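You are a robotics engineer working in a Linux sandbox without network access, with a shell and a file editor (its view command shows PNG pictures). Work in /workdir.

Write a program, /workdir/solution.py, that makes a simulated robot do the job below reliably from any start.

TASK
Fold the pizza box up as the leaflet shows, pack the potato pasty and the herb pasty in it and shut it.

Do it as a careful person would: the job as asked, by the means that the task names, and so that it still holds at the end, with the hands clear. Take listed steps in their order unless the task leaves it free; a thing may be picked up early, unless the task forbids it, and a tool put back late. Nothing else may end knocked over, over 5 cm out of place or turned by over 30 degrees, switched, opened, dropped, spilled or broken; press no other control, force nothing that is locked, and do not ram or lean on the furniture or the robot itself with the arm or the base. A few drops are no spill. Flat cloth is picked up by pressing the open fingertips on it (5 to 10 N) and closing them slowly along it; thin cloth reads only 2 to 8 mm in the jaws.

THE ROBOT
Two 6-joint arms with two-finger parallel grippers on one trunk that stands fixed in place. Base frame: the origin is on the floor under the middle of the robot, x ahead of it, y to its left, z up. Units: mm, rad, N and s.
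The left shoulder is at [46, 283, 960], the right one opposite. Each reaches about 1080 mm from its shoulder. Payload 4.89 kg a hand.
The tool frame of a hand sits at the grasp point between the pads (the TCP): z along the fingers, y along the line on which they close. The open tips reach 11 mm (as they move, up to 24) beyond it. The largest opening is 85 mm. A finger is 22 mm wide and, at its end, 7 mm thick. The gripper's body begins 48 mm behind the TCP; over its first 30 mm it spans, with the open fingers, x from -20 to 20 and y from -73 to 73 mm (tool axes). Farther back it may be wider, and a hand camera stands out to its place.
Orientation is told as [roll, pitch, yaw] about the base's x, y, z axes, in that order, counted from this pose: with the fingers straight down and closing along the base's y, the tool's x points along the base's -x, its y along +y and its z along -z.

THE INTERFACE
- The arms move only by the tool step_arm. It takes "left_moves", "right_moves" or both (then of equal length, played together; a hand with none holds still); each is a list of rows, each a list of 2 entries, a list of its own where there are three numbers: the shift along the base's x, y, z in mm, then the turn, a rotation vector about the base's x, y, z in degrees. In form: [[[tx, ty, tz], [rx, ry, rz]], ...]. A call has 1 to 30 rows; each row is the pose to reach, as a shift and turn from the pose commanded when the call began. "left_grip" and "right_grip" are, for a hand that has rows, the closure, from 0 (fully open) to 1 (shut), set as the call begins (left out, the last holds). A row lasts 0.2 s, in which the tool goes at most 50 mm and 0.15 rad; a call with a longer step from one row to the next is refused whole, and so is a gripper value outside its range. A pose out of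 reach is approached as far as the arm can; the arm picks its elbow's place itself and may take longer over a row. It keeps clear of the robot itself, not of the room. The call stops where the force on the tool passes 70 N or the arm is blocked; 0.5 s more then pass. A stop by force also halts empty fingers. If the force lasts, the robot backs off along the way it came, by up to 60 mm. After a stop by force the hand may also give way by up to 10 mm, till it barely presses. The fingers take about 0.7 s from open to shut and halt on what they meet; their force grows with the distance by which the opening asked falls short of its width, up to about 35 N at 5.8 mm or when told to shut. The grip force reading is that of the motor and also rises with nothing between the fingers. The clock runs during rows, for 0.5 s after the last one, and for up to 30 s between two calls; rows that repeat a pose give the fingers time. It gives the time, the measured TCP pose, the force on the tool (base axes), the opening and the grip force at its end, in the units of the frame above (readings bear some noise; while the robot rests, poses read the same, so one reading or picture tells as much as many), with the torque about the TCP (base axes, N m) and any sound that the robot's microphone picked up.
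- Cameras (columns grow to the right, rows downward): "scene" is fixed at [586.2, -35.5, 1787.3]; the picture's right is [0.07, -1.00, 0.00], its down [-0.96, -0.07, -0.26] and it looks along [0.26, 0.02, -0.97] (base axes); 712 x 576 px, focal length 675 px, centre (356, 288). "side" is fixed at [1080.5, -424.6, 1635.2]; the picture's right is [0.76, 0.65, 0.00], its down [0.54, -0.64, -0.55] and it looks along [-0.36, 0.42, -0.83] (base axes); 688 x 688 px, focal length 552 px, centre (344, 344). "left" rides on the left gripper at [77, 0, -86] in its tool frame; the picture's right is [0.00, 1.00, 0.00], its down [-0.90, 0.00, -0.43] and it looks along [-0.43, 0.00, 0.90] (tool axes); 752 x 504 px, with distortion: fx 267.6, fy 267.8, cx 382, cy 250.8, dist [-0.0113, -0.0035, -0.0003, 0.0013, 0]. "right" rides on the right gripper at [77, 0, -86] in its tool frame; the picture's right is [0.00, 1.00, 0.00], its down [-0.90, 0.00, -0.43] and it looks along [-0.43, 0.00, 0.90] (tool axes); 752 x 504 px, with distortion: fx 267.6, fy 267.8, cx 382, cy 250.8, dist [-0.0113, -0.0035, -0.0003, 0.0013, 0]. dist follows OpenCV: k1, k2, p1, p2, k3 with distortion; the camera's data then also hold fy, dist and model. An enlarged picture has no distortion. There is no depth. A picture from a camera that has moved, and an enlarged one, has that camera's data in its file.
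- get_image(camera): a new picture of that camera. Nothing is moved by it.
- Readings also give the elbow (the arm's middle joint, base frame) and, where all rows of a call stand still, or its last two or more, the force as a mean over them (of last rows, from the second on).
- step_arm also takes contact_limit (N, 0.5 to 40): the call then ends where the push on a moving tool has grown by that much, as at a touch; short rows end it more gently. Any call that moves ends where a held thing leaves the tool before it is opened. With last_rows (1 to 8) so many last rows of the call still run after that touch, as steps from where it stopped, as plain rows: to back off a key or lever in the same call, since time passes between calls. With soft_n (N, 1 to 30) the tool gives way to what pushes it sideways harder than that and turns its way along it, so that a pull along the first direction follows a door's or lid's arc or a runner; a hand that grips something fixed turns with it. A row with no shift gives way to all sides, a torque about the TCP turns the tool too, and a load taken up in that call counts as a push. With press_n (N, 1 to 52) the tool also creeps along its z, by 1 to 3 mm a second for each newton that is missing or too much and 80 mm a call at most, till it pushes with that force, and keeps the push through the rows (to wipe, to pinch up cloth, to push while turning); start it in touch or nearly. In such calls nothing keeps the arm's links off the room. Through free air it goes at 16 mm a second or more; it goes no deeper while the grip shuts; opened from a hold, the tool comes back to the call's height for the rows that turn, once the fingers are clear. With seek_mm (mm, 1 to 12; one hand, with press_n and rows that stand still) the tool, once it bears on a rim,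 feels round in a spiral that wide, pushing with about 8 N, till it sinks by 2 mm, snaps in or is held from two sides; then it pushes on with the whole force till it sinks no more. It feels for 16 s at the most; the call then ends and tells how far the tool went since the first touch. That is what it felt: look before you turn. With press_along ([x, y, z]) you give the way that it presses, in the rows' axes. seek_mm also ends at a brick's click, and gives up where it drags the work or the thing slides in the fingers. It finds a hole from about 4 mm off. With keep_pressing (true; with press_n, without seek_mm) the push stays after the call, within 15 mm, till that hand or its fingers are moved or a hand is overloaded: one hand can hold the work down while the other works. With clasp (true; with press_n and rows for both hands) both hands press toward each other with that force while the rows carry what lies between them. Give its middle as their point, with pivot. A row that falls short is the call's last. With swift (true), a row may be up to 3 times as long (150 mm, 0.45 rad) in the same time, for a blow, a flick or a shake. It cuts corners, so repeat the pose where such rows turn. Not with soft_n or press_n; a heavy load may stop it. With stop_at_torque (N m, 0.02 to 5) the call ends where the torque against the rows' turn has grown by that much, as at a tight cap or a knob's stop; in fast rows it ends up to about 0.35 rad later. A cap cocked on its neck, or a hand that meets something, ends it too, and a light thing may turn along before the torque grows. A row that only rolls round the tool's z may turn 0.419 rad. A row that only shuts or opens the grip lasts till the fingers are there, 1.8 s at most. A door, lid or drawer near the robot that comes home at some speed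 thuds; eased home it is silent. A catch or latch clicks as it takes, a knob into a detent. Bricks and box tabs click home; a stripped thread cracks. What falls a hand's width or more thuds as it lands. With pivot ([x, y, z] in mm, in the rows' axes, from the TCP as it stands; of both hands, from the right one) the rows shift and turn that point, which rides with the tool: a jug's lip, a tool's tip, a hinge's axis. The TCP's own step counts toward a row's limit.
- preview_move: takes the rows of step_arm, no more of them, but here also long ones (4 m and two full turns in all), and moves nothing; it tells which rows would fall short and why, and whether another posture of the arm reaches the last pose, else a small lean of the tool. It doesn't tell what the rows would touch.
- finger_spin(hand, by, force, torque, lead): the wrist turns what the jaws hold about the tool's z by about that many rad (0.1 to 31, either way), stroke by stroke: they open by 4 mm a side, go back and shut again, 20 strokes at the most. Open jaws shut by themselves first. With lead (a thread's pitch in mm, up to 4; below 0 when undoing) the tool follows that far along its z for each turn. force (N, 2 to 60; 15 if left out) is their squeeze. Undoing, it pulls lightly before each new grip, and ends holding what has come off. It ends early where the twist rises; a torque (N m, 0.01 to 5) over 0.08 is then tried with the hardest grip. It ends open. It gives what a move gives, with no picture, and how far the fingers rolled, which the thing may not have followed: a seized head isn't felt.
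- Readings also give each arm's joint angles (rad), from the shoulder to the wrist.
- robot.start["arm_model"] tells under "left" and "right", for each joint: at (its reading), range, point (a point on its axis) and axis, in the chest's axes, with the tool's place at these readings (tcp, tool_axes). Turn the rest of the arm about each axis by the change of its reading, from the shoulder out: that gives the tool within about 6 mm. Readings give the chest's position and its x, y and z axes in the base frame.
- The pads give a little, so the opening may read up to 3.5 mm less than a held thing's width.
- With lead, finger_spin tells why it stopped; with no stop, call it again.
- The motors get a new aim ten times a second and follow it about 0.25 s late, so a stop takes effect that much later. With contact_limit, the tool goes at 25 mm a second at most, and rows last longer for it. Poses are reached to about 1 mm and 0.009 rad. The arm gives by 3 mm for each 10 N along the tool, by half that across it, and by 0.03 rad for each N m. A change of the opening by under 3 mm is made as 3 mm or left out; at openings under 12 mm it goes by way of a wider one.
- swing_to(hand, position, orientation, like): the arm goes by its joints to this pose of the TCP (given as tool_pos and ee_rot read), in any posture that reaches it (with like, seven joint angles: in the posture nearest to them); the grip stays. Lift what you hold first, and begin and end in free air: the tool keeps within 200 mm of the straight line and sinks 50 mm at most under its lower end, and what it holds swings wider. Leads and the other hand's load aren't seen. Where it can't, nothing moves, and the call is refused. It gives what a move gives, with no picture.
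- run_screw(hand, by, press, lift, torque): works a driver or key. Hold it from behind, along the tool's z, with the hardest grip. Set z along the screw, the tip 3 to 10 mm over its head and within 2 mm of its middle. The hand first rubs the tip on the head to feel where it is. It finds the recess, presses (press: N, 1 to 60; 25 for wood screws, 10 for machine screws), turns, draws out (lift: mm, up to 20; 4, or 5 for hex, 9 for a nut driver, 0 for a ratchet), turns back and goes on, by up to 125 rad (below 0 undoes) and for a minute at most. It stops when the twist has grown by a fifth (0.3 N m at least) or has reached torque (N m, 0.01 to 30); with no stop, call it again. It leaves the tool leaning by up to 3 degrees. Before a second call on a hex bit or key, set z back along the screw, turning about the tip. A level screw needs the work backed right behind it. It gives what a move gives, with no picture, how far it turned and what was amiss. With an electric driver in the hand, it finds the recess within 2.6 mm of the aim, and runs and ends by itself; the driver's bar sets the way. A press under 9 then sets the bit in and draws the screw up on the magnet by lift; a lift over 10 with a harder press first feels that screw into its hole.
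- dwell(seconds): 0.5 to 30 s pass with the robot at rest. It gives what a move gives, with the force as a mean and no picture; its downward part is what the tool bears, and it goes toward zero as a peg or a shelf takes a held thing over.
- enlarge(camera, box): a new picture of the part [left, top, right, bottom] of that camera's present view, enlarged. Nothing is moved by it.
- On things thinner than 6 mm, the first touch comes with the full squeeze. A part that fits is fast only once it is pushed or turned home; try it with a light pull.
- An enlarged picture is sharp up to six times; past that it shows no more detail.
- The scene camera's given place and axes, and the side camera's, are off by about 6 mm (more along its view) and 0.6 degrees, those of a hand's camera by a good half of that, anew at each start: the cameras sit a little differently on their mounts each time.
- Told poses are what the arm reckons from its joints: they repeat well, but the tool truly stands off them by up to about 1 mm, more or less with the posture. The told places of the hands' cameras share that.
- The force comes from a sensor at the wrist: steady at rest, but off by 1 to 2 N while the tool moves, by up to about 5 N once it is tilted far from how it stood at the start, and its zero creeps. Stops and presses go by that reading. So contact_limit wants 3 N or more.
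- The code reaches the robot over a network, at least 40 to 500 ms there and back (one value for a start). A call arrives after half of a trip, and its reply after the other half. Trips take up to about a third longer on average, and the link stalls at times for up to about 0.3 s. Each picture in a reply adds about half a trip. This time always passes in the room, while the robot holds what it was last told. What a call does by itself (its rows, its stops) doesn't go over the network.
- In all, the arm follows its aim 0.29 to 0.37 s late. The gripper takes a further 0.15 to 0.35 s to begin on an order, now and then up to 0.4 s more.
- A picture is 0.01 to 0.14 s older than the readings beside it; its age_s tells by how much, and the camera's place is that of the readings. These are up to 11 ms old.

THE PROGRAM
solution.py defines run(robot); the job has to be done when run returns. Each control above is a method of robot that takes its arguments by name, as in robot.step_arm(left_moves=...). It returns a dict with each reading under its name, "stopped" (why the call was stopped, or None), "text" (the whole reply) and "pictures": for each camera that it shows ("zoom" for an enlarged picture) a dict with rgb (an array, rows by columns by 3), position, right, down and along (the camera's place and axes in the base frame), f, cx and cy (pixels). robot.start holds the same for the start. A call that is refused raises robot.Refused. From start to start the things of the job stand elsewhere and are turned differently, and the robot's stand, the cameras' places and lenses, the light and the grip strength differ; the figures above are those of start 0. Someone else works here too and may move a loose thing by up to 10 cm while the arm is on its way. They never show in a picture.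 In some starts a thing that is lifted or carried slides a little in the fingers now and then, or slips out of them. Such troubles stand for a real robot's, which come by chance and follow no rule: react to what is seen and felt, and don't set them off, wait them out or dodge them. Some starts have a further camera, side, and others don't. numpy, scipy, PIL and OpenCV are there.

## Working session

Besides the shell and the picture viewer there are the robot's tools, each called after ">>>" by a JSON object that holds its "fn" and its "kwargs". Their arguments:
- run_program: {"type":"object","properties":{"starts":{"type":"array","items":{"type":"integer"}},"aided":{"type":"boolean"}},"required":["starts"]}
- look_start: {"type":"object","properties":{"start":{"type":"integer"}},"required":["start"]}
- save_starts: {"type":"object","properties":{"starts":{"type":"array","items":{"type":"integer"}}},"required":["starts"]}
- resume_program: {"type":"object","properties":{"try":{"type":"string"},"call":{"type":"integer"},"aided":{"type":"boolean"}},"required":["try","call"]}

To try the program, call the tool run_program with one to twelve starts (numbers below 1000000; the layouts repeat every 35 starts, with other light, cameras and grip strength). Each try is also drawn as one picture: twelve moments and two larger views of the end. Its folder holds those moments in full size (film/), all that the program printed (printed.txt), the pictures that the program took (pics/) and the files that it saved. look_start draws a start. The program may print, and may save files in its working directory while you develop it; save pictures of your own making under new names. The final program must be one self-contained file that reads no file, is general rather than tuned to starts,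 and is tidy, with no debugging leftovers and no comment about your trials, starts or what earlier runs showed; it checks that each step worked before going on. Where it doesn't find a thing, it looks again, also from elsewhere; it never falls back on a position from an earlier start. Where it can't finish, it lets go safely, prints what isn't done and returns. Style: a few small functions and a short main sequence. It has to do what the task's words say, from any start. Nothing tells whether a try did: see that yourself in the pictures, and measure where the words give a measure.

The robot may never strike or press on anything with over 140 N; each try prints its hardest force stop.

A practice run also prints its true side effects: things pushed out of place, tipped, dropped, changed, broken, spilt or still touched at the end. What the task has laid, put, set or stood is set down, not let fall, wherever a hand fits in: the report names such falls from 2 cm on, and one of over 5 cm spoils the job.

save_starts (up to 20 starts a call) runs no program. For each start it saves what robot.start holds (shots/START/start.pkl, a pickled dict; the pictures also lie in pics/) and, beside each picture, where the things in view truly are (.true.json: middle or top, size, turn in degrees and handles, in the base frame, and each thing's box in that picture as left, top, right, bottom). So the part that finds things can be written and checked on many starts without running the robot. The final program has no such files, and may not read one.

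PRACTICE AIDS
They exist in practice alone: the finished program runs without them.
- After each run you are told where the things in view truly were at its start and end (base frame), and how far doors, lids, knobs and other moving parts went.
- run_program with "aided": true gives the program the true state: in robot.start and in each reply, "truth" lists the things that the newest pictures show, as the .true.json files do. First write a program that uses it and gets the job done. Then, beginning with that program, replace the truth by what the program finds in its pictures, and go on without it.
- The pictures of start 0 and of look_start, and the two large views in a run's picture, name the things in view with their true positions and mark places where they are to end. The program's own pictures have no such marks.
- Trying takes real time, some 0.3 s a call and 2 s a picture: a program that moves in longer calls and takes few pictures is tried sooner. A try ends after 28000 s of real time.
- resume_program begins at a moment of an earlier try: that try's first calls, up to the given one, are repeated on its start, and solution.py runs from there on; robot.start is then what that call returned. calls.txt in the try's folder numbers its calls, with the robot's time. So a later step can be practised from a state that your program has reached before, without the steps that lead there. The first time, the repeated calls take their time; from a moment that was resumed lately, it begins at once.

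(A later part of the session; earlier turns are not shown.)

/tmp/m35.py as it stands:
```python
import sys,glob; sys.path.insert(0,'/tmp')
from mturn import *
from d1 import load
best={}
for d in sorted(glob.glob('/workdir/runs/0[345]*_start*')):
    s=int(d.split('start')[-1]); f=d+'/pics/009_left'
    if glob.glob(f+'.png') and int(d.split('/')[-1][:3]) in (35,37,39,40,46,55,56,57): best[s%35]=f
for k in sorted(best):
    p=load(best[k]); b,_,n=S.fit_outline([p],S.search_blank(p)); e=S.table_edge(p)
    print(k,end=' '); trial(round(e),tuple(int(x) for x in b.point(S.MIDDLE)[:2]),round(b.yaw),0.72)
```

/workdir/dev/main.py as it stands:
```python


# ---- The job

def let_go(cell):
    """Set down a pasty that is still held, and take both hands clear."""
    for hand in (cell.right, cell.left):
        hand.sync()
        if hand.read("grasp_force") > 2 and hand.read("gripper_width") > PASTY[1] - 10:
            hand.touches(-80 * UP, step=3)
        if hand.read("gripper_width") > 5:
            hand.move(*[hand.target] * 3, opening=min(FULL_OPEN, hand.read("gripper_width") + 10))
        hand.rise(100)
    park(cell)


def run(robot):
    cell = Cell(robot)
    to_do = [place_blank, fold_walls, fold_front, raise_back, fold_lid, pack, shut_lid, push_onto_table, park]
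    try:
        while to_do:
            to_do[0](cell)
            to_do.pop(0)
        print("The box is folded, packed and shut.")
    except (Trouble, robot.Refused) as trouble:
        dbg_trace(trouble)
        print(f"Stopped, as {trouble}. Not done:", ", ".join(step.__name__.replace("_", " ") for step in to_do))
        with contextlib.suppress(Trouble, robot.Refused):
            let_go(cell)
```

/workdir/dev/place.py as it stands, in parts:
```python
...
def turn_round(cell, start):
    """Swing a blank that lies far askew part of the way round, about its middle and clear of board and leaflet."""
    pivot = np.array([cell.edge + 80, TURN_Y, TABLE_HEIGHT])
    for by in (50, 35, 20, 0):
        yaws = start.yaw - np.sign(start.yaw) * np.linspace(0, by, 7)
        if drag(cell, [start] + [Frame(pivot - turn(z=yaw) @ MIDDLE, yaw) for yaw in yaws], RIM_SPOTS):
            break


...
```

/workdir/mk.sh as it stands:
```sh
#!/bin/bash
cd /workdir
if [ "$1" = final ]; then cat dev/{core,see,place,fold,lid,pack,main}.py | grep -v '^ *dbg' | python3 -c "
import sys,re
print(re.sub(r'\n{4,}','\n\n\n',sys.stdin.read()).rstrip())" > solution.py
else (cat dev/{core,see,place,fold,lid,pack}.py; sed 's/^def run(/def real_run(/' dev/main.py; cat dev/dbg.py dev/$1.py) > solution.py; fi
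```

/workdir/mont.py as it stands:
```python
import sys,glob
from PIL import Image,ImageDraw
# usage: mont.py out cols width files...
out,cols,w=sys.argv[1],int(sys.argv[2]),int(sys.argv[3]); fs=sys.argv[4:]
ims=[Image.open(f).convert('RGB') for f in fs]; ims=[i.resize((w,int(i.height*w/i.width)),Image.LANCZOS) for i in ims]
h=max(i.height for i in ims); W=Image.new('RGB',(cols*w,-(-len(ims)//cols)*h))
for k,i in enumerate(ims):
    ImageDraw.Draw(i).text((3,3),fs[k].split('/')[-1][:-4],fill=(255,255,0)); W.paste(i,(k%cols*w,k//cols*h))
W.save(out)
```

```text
truly, at the end (base frame, mm): pizza box middle [769.0, -17.0, 741.0], turned -29.0 degrees; potato pasty middle [994.0, -292.0, 763.0], turned 71.0 degrees; pizza box inside top [770.0, -15.0, 743.0], turned -29.0 degrees; herb pasty middle [901.0, -250.0, 763.0], turned 61.0 degrees; cooling board middle [948.0, -272.0, 746.0], turned 66.0 degrees; pizza box right front ear middle [807.0, -166.0, 741.0], turned to -0.0 degrees (shut 90.0, open 0.0); pizza box right side middle [862.0, -68.0, 741.0], turned to 0.0 degrees (shut 90.0, open 0.0); pizza box wall top middle [701.0, -138.0, 741.0], turned to -0.0 degrees (shut 90.0, open 0.0); pizza box inner wall middle [688.0, -162.0, 741.0], turned to 0.0 degrees (shut 90.0, open 0.0); pizza box front wall middle [715.0, -114.0, 741.0], turned to -0.0 degrees (shut 90.0, open 0.0); pizza box right back ear middle [916.0, 28.0, 741.0], turned to 0.0 degrees (shut 90.0, open 0.0); pizza box left front ear middle [622.0, -63.0, 741.0], turned to -0.0 degrees (shut 90.0, open 0.0); pizza box back wall middle [823.0, 81.0, 741.0], turned to -0.0 degrees (shut 90.0, open 0.0); pizza box left side middle [676.0, 35.0, 741.0], turned to 0.0 degrees (shut 90.0, open 0.0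); pizza box right lid wing middle [961.0, 129.0, 741.0], turned to 0.0 degrees (shut 90.0, open 0.0); pizza box left back ear middle [731.0, 132.0, 741.0], turned to 0.0 degrees (shut 90.0, open 0.0)
truly, parts that move: pizza box left back ear turns from 90 (shut) to 0 (open) degrees: 0 at the start, 0 to 0 on the way, 0 at the end; pizza box inner wall turns from 90 (shut) to 0 (open) degrees: 0 at the start, 0 to 0 on the way, 0 at the end; pizza box left side turns from 90 (shut) to 0 (open) degrees: 0 at the start, 0 to 0 on the way, 0 at the end; pizza box wall top turns from 90 (shut) to 0 (open) degrees: -0 at the start, -0 to -0 on the way, -0 at the end; pizza box left lid wing turns from 90 (shut) to 0 (open) degrees: 0 at the start, 0 to 0 on the way, 0 at the end; pizza box right front ear turns from 90 (shut) to 0 (open) degrees: -0 at the start, -0 to -0 on the way, -0 at the end; pizza box front wall turns from 90 (shut) to 0 (open) degrees: -0 at the start, -0 to -0 on the way, -0 at the end; pizza box left front ear turns from 90 (shut) to 0 (open) degrees: -0 at the start, -0 to -0 on the way, -0 at the end
1.2 lean0 50.5/50.8:1.22 held 50.8:1.2 z-12 tilt0 
0.7 lean0 50.5/51.2:0.88 held 51.2:0.5 z-12 tilt0 
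  99s EXTRA None stopped in row 3 (right hand): the held thing left the tool; the commanded pose is now the measured one
1.0 lean0 50.5/50.8:0.02 50.1/50.5:0.6 49.7/50.5:0.32 49.3/50.0:1.08 held 50.0:1.0 z-13 tilt0 
1.2 lean0 50.5/50.8:0.12 50.1/50.5:0.4 49.7/50.5:0.35 49.3/50.0:1.12 48.9/49.5:1.35 held 49.5:1.5 z-12 tilt0

start 120: the program ran to its end; ended at 29 s after 31 calls; force stops 0; side effects: none; picture: runs/063_start120/film.png
truly, at the start (base frame, mm): pizza box middle [828.0, 238.0, 741.0], turned 50.0 degrees; potato pasty middle [817.0, -87.0, 763.0], turned -62.0 degrees; pizza box inside top [827.0, 239.0, 743.0], turned 50.0 degrees; herb pasty middle [909.0, -48.0, 763.0], turned -71.0 degrees; pizza box left lid wing middle [597.0, 304.0, 741.0], turned to 0.0 degrees (shut 90.0, open 0.0); pizza box left back ear middle [676.0, 227.0, 741.0], turned to 0.0 degrees (shut 90.0, open 0.0); pizza box lid middle [661.0, 376.0, 741.0], turned to -0.0 degrees (shut 90.0, open 0.0); pizza box back wall middle [743.0, 309.0, 741.0], turned to -0.0 degrees (shut 90.0, open 0.0); pizza box lid flap middle [583.0, 441.0, 741.0], turned to -0.0 degrees (shut 90.0, open 0.0); pizza box right lid wing middle [720.0, 452.0, 741.0], turned to 0.0 degrees (shut 90.0, open 0.0); pizza box left side middle [761.0, 156.0, 741.0], turned to 0.0 degrees (shut 90.0, open 0.0); cooling board middle [863.0, -68.0, 746.0], turned -67.0 degrees; pizza box right back ear middle [811.0, 390.0, 741.0], turned to 0.0 degrees (shut 90.0, open 0.0); pizza box right side middle [896.0, 320.0, 741.0], turned to -0.0 degrees (shut 90.0, open 0.0)
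truly, at the end (base frame, mm): pizza box middle [828.0, 238.0, 741.0], turned 50.0 degrees; potato pasty middle [813.0, -89.0, 763.0], turned -61.0 degrees; pizza box inside top [827.0, 239.0, 743.0], turned 50.0 degrees; herb pasty middle [857.0, -61.0, 763.0], turned -76.0 degrees; cooling board middle [863.0, -68.0, 746.0], turned -67.0 degrees; pizza box left front ear middle [847.0, 84.0, 741.0], turned to -0.0 degrees (shut 90.0, open 0.0); pizza box inner wall middle [957.0, 132.0, 741.0], turned to 0.0 degrees (shut 90.0, open 0.0); pizza box wall top middle [936.0, 149.0, 741.0], turned to -0.0 degrees (shut 90.0, open 0.0); pizza box front wall middle [914.0, 167.0, 741.0], turned to -0.0 degrees (shut 90.0, open 0.0); pizza box left side middle [761.0, 156.0, 741.0], turned to 0.0 degrees (shut 90.0, open 0.0); pizza box lid flap middle [583.0, 441.0, 741.0], turned to -0.0 degrees (shut 90.0, open 0.0); pizza box left lid wing middle [597.0, 304.0, 741.0], turned to 0.0 degrees (shut 90.0, open 0.0); pizza box lid middle [661.0, 376.0, 741.0], turned to -0.0 degrees (shut 90.0, open 0.0); pizza box right lid wing middle [720.0, 452.0, 741.0], turned to 0.0 degrees (shut 90.0, open 0.0); pizza box right front ear middle [983.0, 248.0, 741.0], turned to -0.0 degrees (shut 90.0, open 0.0); pizza box left back ear middle [676.0, 227.0, 741.0], turned to 0.0 degrees (shut 90.0, open 0.0)
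truly, parts that move: pizza box left lid wing turns from 90 (shut) to 0 (open) degrees: 0 at the start, 0 to 0 on the way, 0 at the end; pizza box left back ear turns from 90 (shut) to 0 (open) degrees: 0 at the start, 0 to 0 on the way, 0 at the end; pizza box lid turns from 90 (shut) to 0 (open) degrees: -0 at the start, -0 to -0 on the way, -0 at the end; pizza box back wall turns from 90 (shut) to 0 (open) degrees: -0 at the start, -0 to -0 on the way, -0 at the end; pizza box lid flap turns from 90 (shut) to 0 (open) degrees: -0 at the start, -0 to -0 on the way, -0 at the end; pizza box right lid wing turns from 90 (shut) to 0 (open) degrees: 0 at the start, 0 to 0 on the way, 0 at the end; pizza box left side turns from 90 (shut) to 0 (open) degrees: 0 at the start, 0 to 0 on the way, 0 at the end; pizza box right back ear turns from 90 (shut) to 0 (open) degrees: 0 at the start, 0 to 0 on the way, 0 at the end
far
gone

start 74: the program ran to its end; ended at 146 s after 107 calls; force stops 0; side effects: none; picture: runs/063_start74/film.png
truly, at the start (base frame, mm): pizza box middle [796.0, 174.0, 741.0], turned 13.0 degrees; potato pasty middle [979.0, -122.0, 763.0], turned 129.0 degrees; pizza box inside top [796.0, 176.0, 743.0], turned 13.0 degrees; herb pasty middle [896.0, -178.0, 763.0], turned 120.0 degrees; pizza box left lid wing middle [653.0, 367.0, 741.0], turned to 0.0 degrees (shut 90.0, open 0.0); pizza box left back ear middle [668.0, 258.0, 741.0], turned to 0.0 degrees (shut 90.0, open 0.0); pizza box left side middle [693.0, 150.0, 741.0], turned to 0.0 degrees (shut 90.0, open 0.0); pizza box lid middle [747.0, 386.0, 741.0], turned to 0.0 degrees (shut 90.0, open 0.0); pizza box back wall middle [771.0, 282.0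, 741.0], turned to -0.0 degrees (shut 90.0, open 0.0); pizza box lid flap middle [724.0, 484.0, 741.0], turned to 0.0 degrees (shut 90.0, open 0.0); pizza box right lid wing middle [840.0, 411.0, 741.0], turned to 0.0 degrees (shut 90.0, open 0.0); pizza box left front ear middle [719.0, 40.0, 741.0], turned to -0.0 degrees (shut 90.0, open 0.0); pizza box right back ear middle [874.0, 306.0, 741.0], turned to 0.0 degrees (shut 90.0, open 0.0); pizza box front wall middle [821.0, 66.0, 741.0], turned to -0.0 degrees (shut 90.0, open 0.0); pizza box right side middle [900.0, 198.0, 741.0], turned to 0.0 degrees (shut 90.0, open 0.0); cooling board middle [937.0, -150.0, 746.0], turned 124.0 degrees
truly, at the end (base frame, mm): pizza box middle [796.0, 174.0, 741.0], turned 13.0 degrees; potato pasty middle [979.0, -122.0, 763.0], turned 129.0 degrees; pizza box inside top [796.0, 176.0, 743.0], turned 13.0 degrees; herb pasty middle [884.0, -187.0, 763.0], turned 120.0 degrees; cooling board middle [937.0, -150.0, 746.0], turned 124.0 degrees; pizza box inner wall middle [834.0, 12.0, 741.0], turned to 0.0 degrees (shut 90.0, open 0.0); pizza box wall top middle [828.0, 39.0, 741.0], turned to -0.0 degrees (shut 90.0, open 0.0); pizza box front wall middle [821.0, 66.0, 741.0], turned to -0.0 degrees (shut 90.0, open 0.0); pizza box right front ear middle [925.0, 89.0, 741.0], turned to -0.0 degrees (shut 90.0, open 0.0); pizza box left front ear middle [719.0, 40.0, 741.0], turned to -0.0 degrees (shut 90.0, open 0.0); pizza box left lid wing middle [653.0, 367.0, 741.0], turned to 0.0 degrees (shut 90.0, open 0.0); pizza box lid flap middle [724.0, 484.0, 741.0], turned to 0.0 degrees (shut 90.0, open 0.0); pizza box lid middle [747.0, 386.0, 741.0], turned to 0.0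 degrees (shut 90.0, open 0.0); pizza box left back ear middle [668.0, 258.0, 741.0], turned to 0.0 degrees (shut 90.0, open 0.0); pizza box right side middle [900.0, 198.0, 741.0], turned to 0.0 degrees (shut 90.0, open 0.0); pizza box left side middle [693.0, 150.0, 741.0], turned to 0.0 degrees (shut 90.0, open 0.0)
truly, parts that move: pizza box left lid wing turns from 90 (shut) to 0 (open) degrees: 0 at the start, 0 to 0 on the way, 0 at the end; pizza box left back ear turns from 90 (shut) to 0 (open) degrees: 0 at the start, 0 to 0 on the way, 0 at the end; pizza box left side turns from 90 (shut) to 0 (open) degrees: 0 at the start, 0 to 0 on the way, 0 at the end; pizza box lid turns from 90 (shut) to 0 (open) degrees: 0 at the start, 0 to 0 on the way, 0 at the end; pizza box back wall turns from 90 (shut) to 0 (open) degrees: -0 at the start, -0 to -0 on the way, -0 at the end; pizza box lid flap turns from 90 (shut) to 0 (open) degrees: 0 at the start, 0 to 0 on the way, 0 at the end; pizza box right lid wing turns from 90 (shut) to 0 (open) degrees: 0 at the start, 0 to 0 on the way, 0 at the end; pizza box left front ear turns from 90 (shut) to 0 (open) degrees: -0 at the start, -0 to -0 on the way, -0 at the end
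1.2 lean0 50.5/50.9:1.5 held 50.9:1.8 z-11 tilt0 
0.7 lean0 50.5/51.3:1.15 held 51.3:0.9 z-11 tilt0 
1.0 lean0 50.5/51.3:0.85 50.1/50.9:1.62 held 50.9:1.5 z-11 tilt0 
1.2 lean0 50.5/51.3:1.15 50.1/50.9:2.08 held 50.9:1.5 z-11 tilt0

start 43: the program ran to its end; ended at 144 s after 101 calls; force stops 0; side effects: none; picture: runs/063_start43/film.png
truly, at the start (base frame, mm): pizza box middle [769.0, -17.0, 741.0], turned -29.0 degrees; potato pasty middle [994.0, -292.0, 763.0], turned 71.0 degrees; pizza box inside top [770.0, -15.0, 743.0], turned -29.0 degrees; herb pasty middle [902.0, -251.0, 763.0], turned 62.0 degrees; pizza box left side middle [676.0, 35.0, 741.0], turned to 0.0 degrees (shut 90.0, open 0.0); pizza box left front ear middle [622.0, -63.0, 741.0], turned to -0.0 degrees (shut 90.0, open 0.0); pizza box left back ear middle [731.0, 132.0, 741.0], turned to 0.0 degrees (shut 90.0, open 0.0); pizza box inner wall middle [688.0, -162.0, 741.0], turned to 0.0 degrees (shut 90.0, open 0.0); pizza box wall top middle [701.0, -138.0, 741.0], turned to -0.0 degrees (shut 90.0, open 0.0); pizza box front wall middle [715.0, -114.0, 741.0], turned to -0.0 degrees (shut 90.0, open 0.0); pizza box left lid wing middle [793.0, 223.0, 741.0], turned to 0.0 degrees (shut 90.0, open 0.0); pizza box back wall middle [823.0, 81.0, 741.0], turned to -0.0 degrees (shut 90.0, open 0.0); pizza box right front ear middle [807.0, -166.0, 741.0], turned to -0.0 degrees (shut 90.0, open 0.0); pizza box lid middle [875.0, 173.0, 741.0], turned to 0.0 degrees (shut 90.0, open 0.0)
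truly, at the end (base frame, mm): pizza box middle [769.0, -17.0, 741.0], turned -29.0 degrees; potato pasty middle [994.0, -292.0, 763.0], turned 71.0 degrees; pizza box inside top [770.0, -15.0, 743.0], turned -29.0 degrees; herb pasty middle [899.0, -248.0, 763.0], turned 62.0 degrees; cooling board middle [948.0, -272.0, 746.0], turned 66.0 degrees; pizza box right front ear middle [807.0, -166.0, 741.0], turned to -0.0 degrees (shut 90.0, open 0.0); pizza box right side middle [862.0, -68.0, 741.0], turned to 0.0 degrees (shut 90.0, open 0.0); pizza box wall top middle [701.0, -138.0, 741.0], turned to -0.0 degrees (shut 90.0, open 0.0); pizza box front wall middle [715.0, -114.0, 741.0], turned to -0.0 degrees (shut 90.0, open 0.0); pizza box inner wall middle [688.0, -162.0, 741.0], turned to 0.0 degrees (shut 90.0, open 0.0); pizza box right back ear middle [916.0, 28.0, 741.0], turned to 0.0 degrees (shut 90.0, open 0.0); pizza box left front ear middle [622.0, -63.0, 741.0], turned to -0.0 degrees (shut 90.0, open 0.0); pizza box back wall middle [823.0, 81.0, 741.0], turned to -0.0 degrees (shut 90.0, open 0.0); pizza box left side middle [676.0, 35.0, 741.0], turned to 0.0 degrees (shut 90.0, open 0.0); pizza box right lid wing middle [961.0, 129.0, 741.0], turned to 0.0 degrees (shut 90.0, open 0.0); pizza box left back ear middle [731.0, 132.0, 741.0], turned to 0.0 degrees (shut 90.0, open 0.0)
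truly, parts that move: pizza box left side turns from 90 (shut) to 0 (open) degrees: 0 at the start, 0 to 0 on the way, 0 at the end; pizza box left front ear turns from 90 (shut) to 0 (open) degrees: -0 at the start, -0 to -0 on the way, -0 at the end; pizza box left back ear turns from 90 (shut) to 0 (open) degrees: 0 at the start, 0 to 0 on the way, 0 at the end; pizza box inner wall turns from 90 (shut) to 0 (open) degrees: 0 at the start, 0 to 0 on the way, 0 at the end; pizza box wall top turns from 90 (shut) to 0 (open) degrees: -0 at the start, -0 to -0 on the way, -0 at the end; pizza box front wall turns from 90 (shut) to 0 (open) degrees: -0 at the start, -0 to -0 on the way, -0 at the end; pizza box left lid wing turns from 90 (shut) to 0 (open) degrees: 0 at the start, 0 to 0 on the way, 0 at the end; pizza box back wall turns from 90 (shut) to 0 (open) degrees: -0 at the start, -0 to -0 on the way, -0 at the end
1.2 lean0 50.5/50.8:1.5 held 50.8:1.6 z-12 tilt0 
0.7 lean0 50.5/51.2:0.8 held 51.2:0.7 z-17 tilt3 
1.0 lean0 50.5/50.8:1.58 held 50.8:1.4 z-14 tilt0 
1.2 lean0 50.5/51.2:0.68 50.1/50.8:1.4 held 50.8:1.6 z-14 tilt0

start 30: the program ran to its end; ended at 139 s after 101 calls; force stops 0; side effects: none; picture: runs/063_start30/film.png
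truly, at the start (base frame, mm): pizza box middle [811.0, 26.0, 741.0], turned -6.0 degrees; potato pasty middle [873.0, -340.0, 763.0], turned 22.0 degrees; pizza box inside top [811.0, 28.0, 743.0], turned -6.0 degrees; herb pasty middle [843.0, -245.0, 763.0], turned 13.0 degrees; pizza box left back ear middle [717.0, 148.0, 741.0], turned to 0.0 degrees (shut 90.0, open 0.0); pizza box left lid wing middle [739.0, 256.0, 741.0], turned to 0.0 degrees (shut 90.0, open 0.0); pizza box left side middle [706.0, 37.0, 741.0], turned to 0.0 degrees (shut 90.0, open 0.0); pizza box lid middle [834.0, 242.0, 741.0], turned to 0.0 degrees (shut 90.0, open 0.0); pizza box back wall middle [823.0, 137.0, 741.0], turned to -0.0 degrees (shut 90.0, open 0.0); cooling board middle [858.0, -292.0, 746.0], turned 17.0 degrees; pizza box lid flap middle [844.0, 343.0, 741.0], turned to 0.0 degrees (shut 90.0, open 0.0); pizza box left front ear middle [694.0, -74.0, 741.0], turned to -0.0 degrees (shut 90.0, open 0.0); pizza box right lid wing middle [930.0, 236.0, 741.0], turned to 0.0 degrees (shut 90.0, open 0.0); pizza box right back ear middle [928.0, 125.0, 741.0], turned to 0.0 degrees (shut 90.0, open 0.0); pizza box inner wall middle [794.0, -139.0, 741.0], turned to 0.0 degrees (shut 90.0, open 0.0); pizza box front wall middle [800.0, -84.0, 741.0], turned to -0.0 degrees (shut 90.0, open 0.0)
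truly, at the end (base frame, mm): pizza box middle [811.0, 26.0, 741.0], turned -6.0 degrees; potato pasty middle [873.0, -340.0, 763.0], turned 22.0 degrees; pizza box inside top [811.0, 28.0, 743.0], turned -6.0 degrees; herb pasty middle [843.0, -241.0, 763.0], turned 12.0 degrees; cooling board middle [858.0, -292.0, 746.0], turned 17.0 degrees; pizza box inner wall middle [794.0, -139.0, 741.0], turned to 0.0 degrees (shut 90.0, open 0.0); pizza box wall top middle [797.0, -112.0, 741.0], turned to -0.0 degrees (shut 90.0, open 0.0); pizza box right front ear middle [905.0, -97.0, 741.0], turned to -0.0 degrees (shut 90.0, open 0.0); pizza box front wall middle [800.0, -84.0, 741.0], turned to -0.0 degrees (shut 90.0, open 0.0); pizza box left front ear middle [694.0, -74.0, 741.0], turned to -0.0 degrees (shut 90.0, open 0.0); pizza box right side middle [917.0, 15.0, 741.0], turned to 0.0 degrees (shut 90.0, open 0.0); pizza box left side middle [706.0, 37.0, 741.0], turned to 0.0 degrees (shut 90.0, open 0.0); pizza box right back ear middle [928.0, 125.0, 741.0], turned to 0.0 degrees (shut 90.0, open 0.0); pizza box back wall middle [823.0, 137.0, 741.0], turned to -0.0 degrees (shut 90.0, open 0.0); pizza box left lid wing middle [739.0, 256.0, 741.0], turned to 0.0 degrees (shut 90.0, open 0.0); pizza box left back ear middle [717.0, 148.0, 741.0], turned to 0.0 degrees (shut 90.0, open 0.0)
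truly, parts that move: pizza box left back ear turns from 90 (shut) to 0 (open) degrees: 0 at the start, 0 to 0 on the way, 0 at the end; pizza box left lid wing turns from 90 (shut) to 0 (open) degrees: 0 at the start, 0 to 0 on the way, 0 at the end; pizza box left side turns from 90 (shut) to 0 (open) degrees: 0 at the start, 0 to 0 on the way, 0 at the end; pizza box lid turns from 90 (shut) to 0 (open) degrees: 0 at the start, 0 to 0 on the way, 0 at the end; pizza box back wall turns from 90 (shut) to 0 (open) degrees: -0 at the start, -0 to -0 on the way, -0 at the end; pizza box lid flap turns from 90 (shut) to 0 (open) degrees: 0 at the start, 0 to 0 on the way, 0 at the end; pizza box left front ear turns from 90 (shut) to 0 (open) degrees: -0 at the start, -0 to -0 on the way, -0 at the end; pizza box right lid wing turns from 90 (shut) to 0 (open) degrees: 0 at the start, 0 to 0 on the way, 0 at the end
1.2 lean0 50.5/50.7:1.5 held 50.7:1.2 z-12 tilt0 
0.7 lean0 50.5/51.3:1.0 held 51.3:0.6 z-12 tilt0 
1.0 lean0 50.5/50.7:1.23 held 50.7:0.6 z-13 tilt0 
1.2 lean0 50.5/51.3:0.57 50.1/50.7:1.52 held 50.7:1.1 z-13 tilt0
```

```bash
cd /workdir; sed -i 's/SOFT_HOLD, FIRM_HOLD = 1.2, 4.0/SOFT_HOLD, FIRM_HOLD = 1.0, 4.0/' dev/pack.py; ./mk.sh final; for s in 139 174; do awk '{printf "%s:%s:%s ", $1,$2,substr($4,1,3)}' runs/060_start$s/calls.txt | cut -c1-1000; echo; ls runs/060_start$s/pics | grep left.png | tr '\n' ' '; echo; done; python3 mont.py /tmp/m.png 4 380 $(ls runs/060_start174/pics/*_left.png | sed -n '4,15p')
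```

```text
1:2.9:ste 2:3.1:get 3:6.7:ste 4:6.9:get 5:10.5:ste 6:10.7:get 7:13.2:ste 8:13.4:get 9:18.4:ste 10:20.0:ste 11:22.2:ste 12:26.6:ste 13:28.9:ste 14:31.1:ste 15:31.3:get 16:34.5:ste 17:36.0:ste 18:38.2:ste 19:40.5:ste 20:43.6:ste 21:45.6:ste 22:45.8:get 23:49.6:ste 24:51.9:ste 25:54.2:ste 26:56.6:ste 27:59.7:ste 28:62.4:ste 29:62.6:get 30:66.3:ste 31:67.7:ste 32:69.9:ste 33:73.4:ste 34:75.7:ste 35:77.5:ste 36:77.7:get 37:80.9:ste 38:82.3:ste 39:84.6:ste 40:87.2:ste 41:89.4:ste 42:91.5:ste 43:91.6:get 44:95.2:ste 45:96.8:ste 46:99.0:ste 47:101.0:ste 48:104.1:ste 49:106.2:ste 50:106.4:get 51:110.2:ste 52:112.5:ste 53:114.7:ste 54:116.8:ste 55:119.9:ste 56:121.9:ste 57:122.1:get 58:125.6:ste 59:128.5:ste 60:129.8:ste 61:131.7:ste 62:133.7:ste 63:136.0:ste 64:137.5:ste 65:140.9:ste 66:143.1:ste 67:148.3:dwe 68:151.2:ste 69:153.4:dwe 70:155.5:ste 71:156.9:ste 72:158.2:ste 73:160.3:ste 74:162.4:ste 75:164.2:ste 76:167.9:ste 77:169.8:ste 78:170.8:ste 79:174.2:ste 80:176.4:ste 81:181.7:dwe 82:183

000_left.png 004_left.png 007_left.png 009_left.png 018_left.png 028_left.png 037_left.png 046_left.png 055_left.png 064_left.png 074_left.png 215_left.png 
1:2.0:ste 2:2.1:get 3:5.7:ste 4:5.8:get 5:9.3:ste 6:9.4:get 7:11.9:ste 8:12.1:get 9:16.9:ste 10:19.1:ste 11:21.3:ste 12:25.7:ste 13:27.9:ste 14:30.1:ste 15:30.2:get 16:33.4:ste 17:35.0:ste 18:37.2:ste 19:39.3:ste 20:41.5:ste 21:43.5:ste 22:43.6:get 23:47.1:ste 24:49.4:ste 25:51.6:ste 26:53.8:ste 27:56.0:ste 28:58.0:ste 29:58.1:get 30:61.0:ste 31:62.4:ste 32:64.6:ste 33:68.0:ste 34:70.2:ste 35:72.2:ste 36:72.3:get 37:76.0:ste 38:78.2:ste 39:80.4:ste 40:83.0:ste 41:85.2:ste 42:87.0:ste 43:87.2:get 44:91.0:ste 45:93.2:ste 46:95.4:ste 47:97.4:ste 48:99.6:ste 49:101.6:ste 50:101.7:get 51:105.5:ste 52:107.8:ste 53:110.0:ste 54:112.0:ste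 55:114.2:ste 56:116.3:ste 57:116.5:get 58:120.5:ste 59:122.5:ste 60:123.7:ste 61:125.4:ste 62:127.4:ste 63:129.7:ste 64:131.2:ste 65:134.6:ste 66:136.8:ste 67:141.9:dwe 68:143.9:ste 69:146.1:dwe 70:148.2:ste 71:150.4:ste 72:151.6:ste 73:153.3:ste 74:155.5:ste 75:157.3:ste 76:160.9:ste 77:161.9:ste 78:162.9:ste 79:164.1:ste 80:165.9:ste 81:168.1:ste 82:169.9:s

000_left.png 004_left.png 007_left.png 009_left.png 018_left.png 027_left.png 036_left.png 045_left.png 054_left.png 063_left.png 072_left.png 215_left.png 
```

View /tmp/m.png

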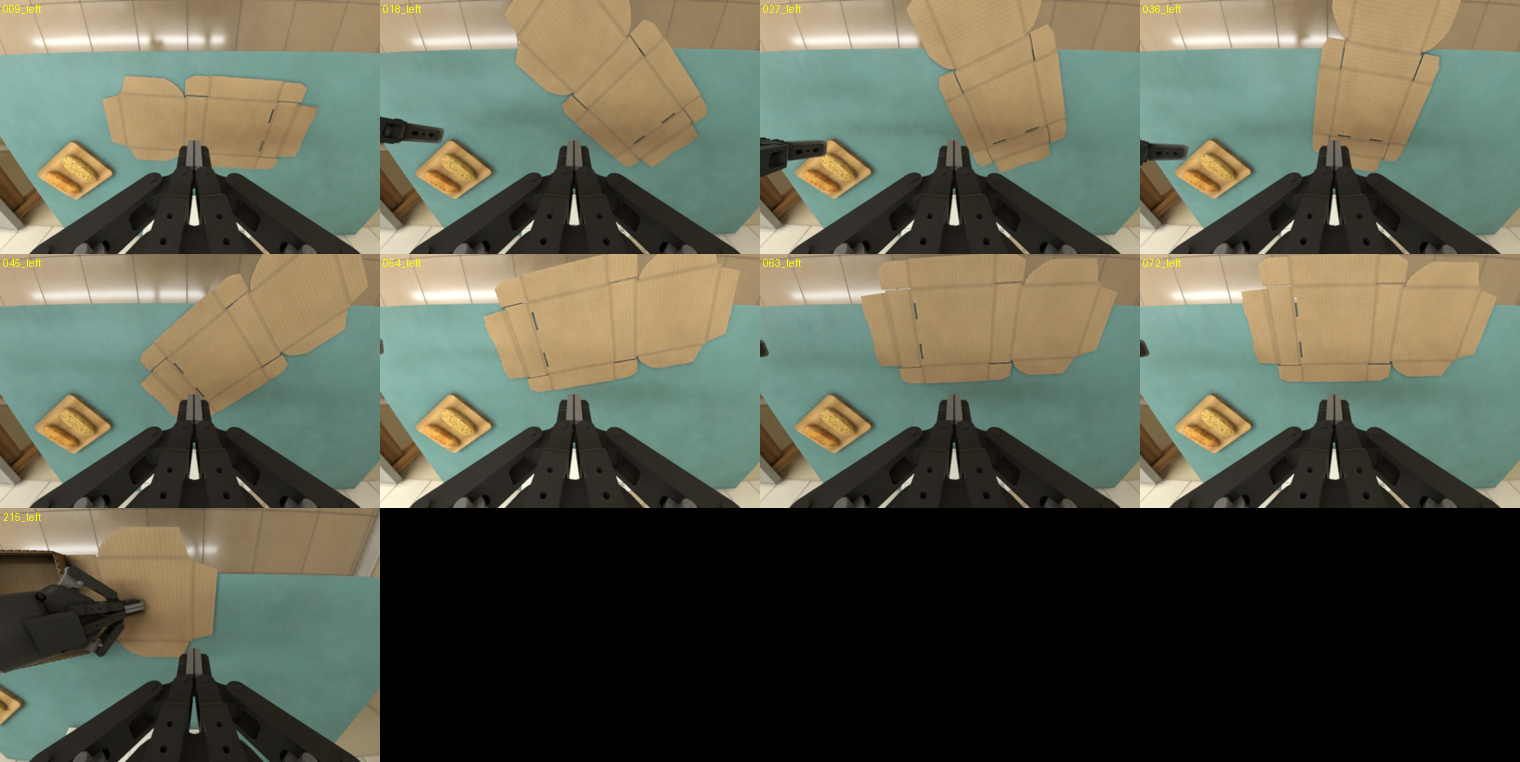

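View /workdir/runs/060_start174/film.png

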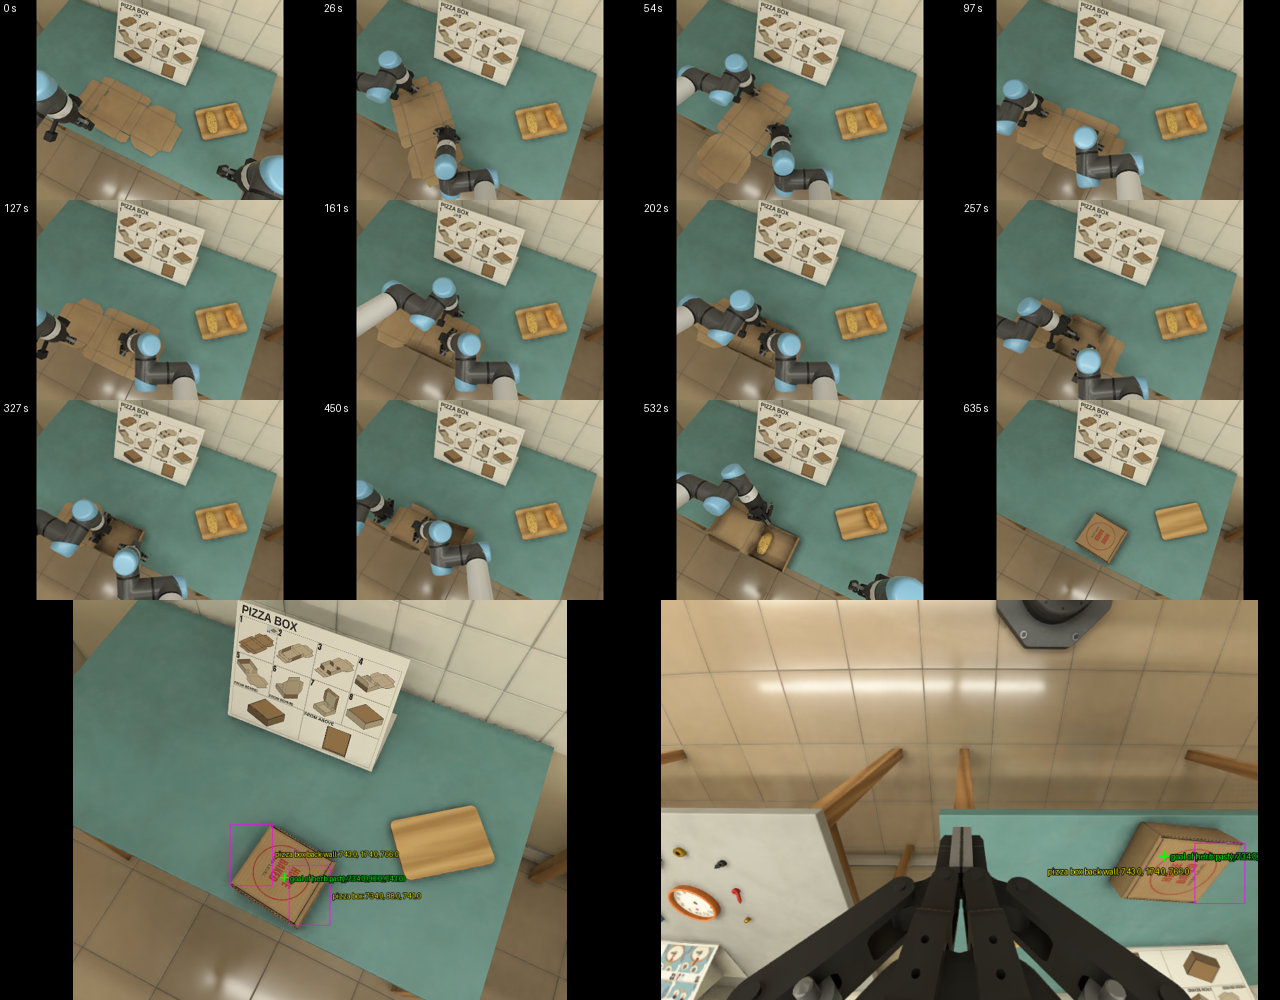

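```bash
cd /workdir; sed -i 's/for by in (50, 35, 20, 0):/for by in (35, 20, 0):/' dev/place.py; ./mk.sh full; python3 /tmp/mturn.py 2>&1 | cut -c1-62 | paste - - ; python3 /tmp/m35.py 2>&1 | cut -c1-170 | tail -4; ./mk.sh final; python3 dev/lint.py; python3 -m py_compile solution.py; grep -c dbg solution.py; awk 'length>120' solution.py; cp solution.py dev/final_064.py; diff dev/final_060.py solution.py
```

```text
570 (740, 220) 176 0.85 ok err0 gap89 low59 el0.72 far354 176:	570 (740, 220) -178 0.85 ok err0 gap76 low59 el0.71 far354 -17
570 (740, 220) 150 0.85 ok err0 gap73 low77 el0.79 far354 150:	570 (740, 220) -150 0.85 ok err0 gap58 low78 el0.79 far354 -15
570 (670, 220) 125 0.85 ok err0 gap83 low51 el0.67 far354 125:	570 (670, 220) -125 0.85 ok err0 gap59 low78 el0.80 far354 -12
570 (670, 220) 100 0.85 ok err0 gap110 low50 el0.67 far354 100	570 (670, 220) -100 0.85 ok err0 gap59 low78 el0.80 far354 -10
570 (670, 220) 80 0.85 ok err0 gap79 low77 el0.80 far354 80:10	570 (670, 220) -80 0.85 ok err0 gap60 low78 el0.82 far353 -80:
570 (670, 220) 60 0.85 ok err0 gap135 low78 el0.84 far346 60:1	570 (670, 220) -60 0.85 ok err0 gap86 low78 el0.84 far341 -60:
570 (670, 220) 54 0.85 ok err0 gap97 low78 el0.81 far329 54:30	570 (670, 220) -54 0.85 ok err0 gap61 low78 el0.86 far325 -54:
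680 (850, 220) 176 0.85 ok err0 gap106 low52 el0.69 far354 176	680 (850, 220) -178 0.85 ok err0 gap60 low64 el0.73 far354 -17
680 (850, 220) 150 0.85 ok err0 gap89 low39 el0.62 far354 150:	680 (850, 220) -150 0.85 ok err0 gap74 low52 el0.68 far354 -15
680 (780, 220) 125 0.85 ok err0 gap98 low52 el0.68 far354 125:	680 (780, 220) -125 0.85 ok err0 gap75 low56 el0.70 far354 -12
680 (780, 220) 100 0.85 ok err0 gap116 low34 el0.57 far354 100	680 (780, 220) -100 0.85 ok err0 gap76 low60 el0.72 far354 -10
680 (780, 220) 80 0.85 ok err0 gap88 low36 el0.60 far354 80:10	680 (780, 220) -80 0.85 ok err0 gap78 low59 el0.71 far353 -80:
680 (780, 220) 60 0.85 ok err0 gap145 low69 el0.76 far346 60:1	680 (780, 220) -60 0.85 ok err0 gap104 low72 el0.78 far341 -60
680 (780, 220) 54 0.85 ok err0 gap100 low53 el0.69 far329 54:3	680 (780, 220) -54 0.85 ok err0 gap76 low64 el0.74 far325 -54:
31 585 (763, 366) -30 0.72 ok err0 gap85 low78 el0.80 far349 -30:30,230/0,-60 -8:30,230/30,0 -2:30,230/0,-60
32 683 (812, 273) 23 0.72 ok err0 gap149 low60 el0.73 far301 23:30,230/0,-60 6:30,230/0,-60
33 583 (723, 192) 14 0.72 ok err0 gap139 low78 el0.87 far290 14:30,230/0,-60 4:30,230/0,-60
34 629 (807, 208) 176 0.72 ok err0 gap84 low55 el0.70 far354 176:45,-111/-97,230 151:106,-112/-106,111 126:106,-112/-106,111 100:106,-45/-106,-45 75:106,111/-106,-112
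0
540c540
<     for by in (50, 35, 20, 0):
---
>     for by in (35, 20, 0):
949c949
< SOFT_HOLD, FIRM_HOLD = 1.8, 4.0
---
> SOFT_HOLD, FIRM_HOLD = 1.0, 4.0
1069,1070c1069,1076
< def grip_softly(hand):
<     """Close a little further each time, in short strokes as a long one dents; a pasty that gives is held lightly."""
---
> def hold_for(hand, pasty):
>     """How hard to grip a pasty: the herb one, the greener of the two, is light and dents easily."""
>     crust = hand.cell.frame.point(pasty.point(level_grid((30, 14), 1.0)))
>     return SOFT_HOLD if np.median(warmth(colours_at(hand.picture(), crust))) < 0.127 else FIRM_HOLD
> 
> 
> def grip_softly(hand, newtons):
>     """Close a little further each time, until the jaws just hold so hard; their least stroke is 3 mm."""
1074,1078c1080,1086
<     for opening in PASTY[1] - np.arange(1.5, 5.1, 0.7):
<         if hand.move(*[hand.target] * 3, opening=opening, carrying=True):
<             hand.cell.wait(1)
<         gives = hand.read("gripper_width") < PASTY[1] - 1
<         if hand.read("grasp_force") > (SOFT_HOLD if gives else FIRM_HOLD):
---
>     for opening in PASTY[1] - np.arange(1.5, 5.2, 0.4):
>         hand.move(*[hand.target] * 3, opening=opening, carrying=True)
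>         grips = []
>         for _ in range(4):
>             hand.cell.wait(0.5)
>             grips.append(hand.read("grasp_force"))
>         if np.mean(grips) > newtons:
1090a1099
>     hold = hold_for(hand, pasty)
1096c1105,1106
<         if grip_softly(hand) and not hand.move(at(ground + 6, GRIP), at(CARRY_LOW, GRIP), step=12, carrying=True):
---
>         lift = at(ground + 6, GRIP), at(CARRY_LOW, GRIP)
>         if grip_softly(hand, hold) and not hand.move(*lift, step=12, carrying=True):
```

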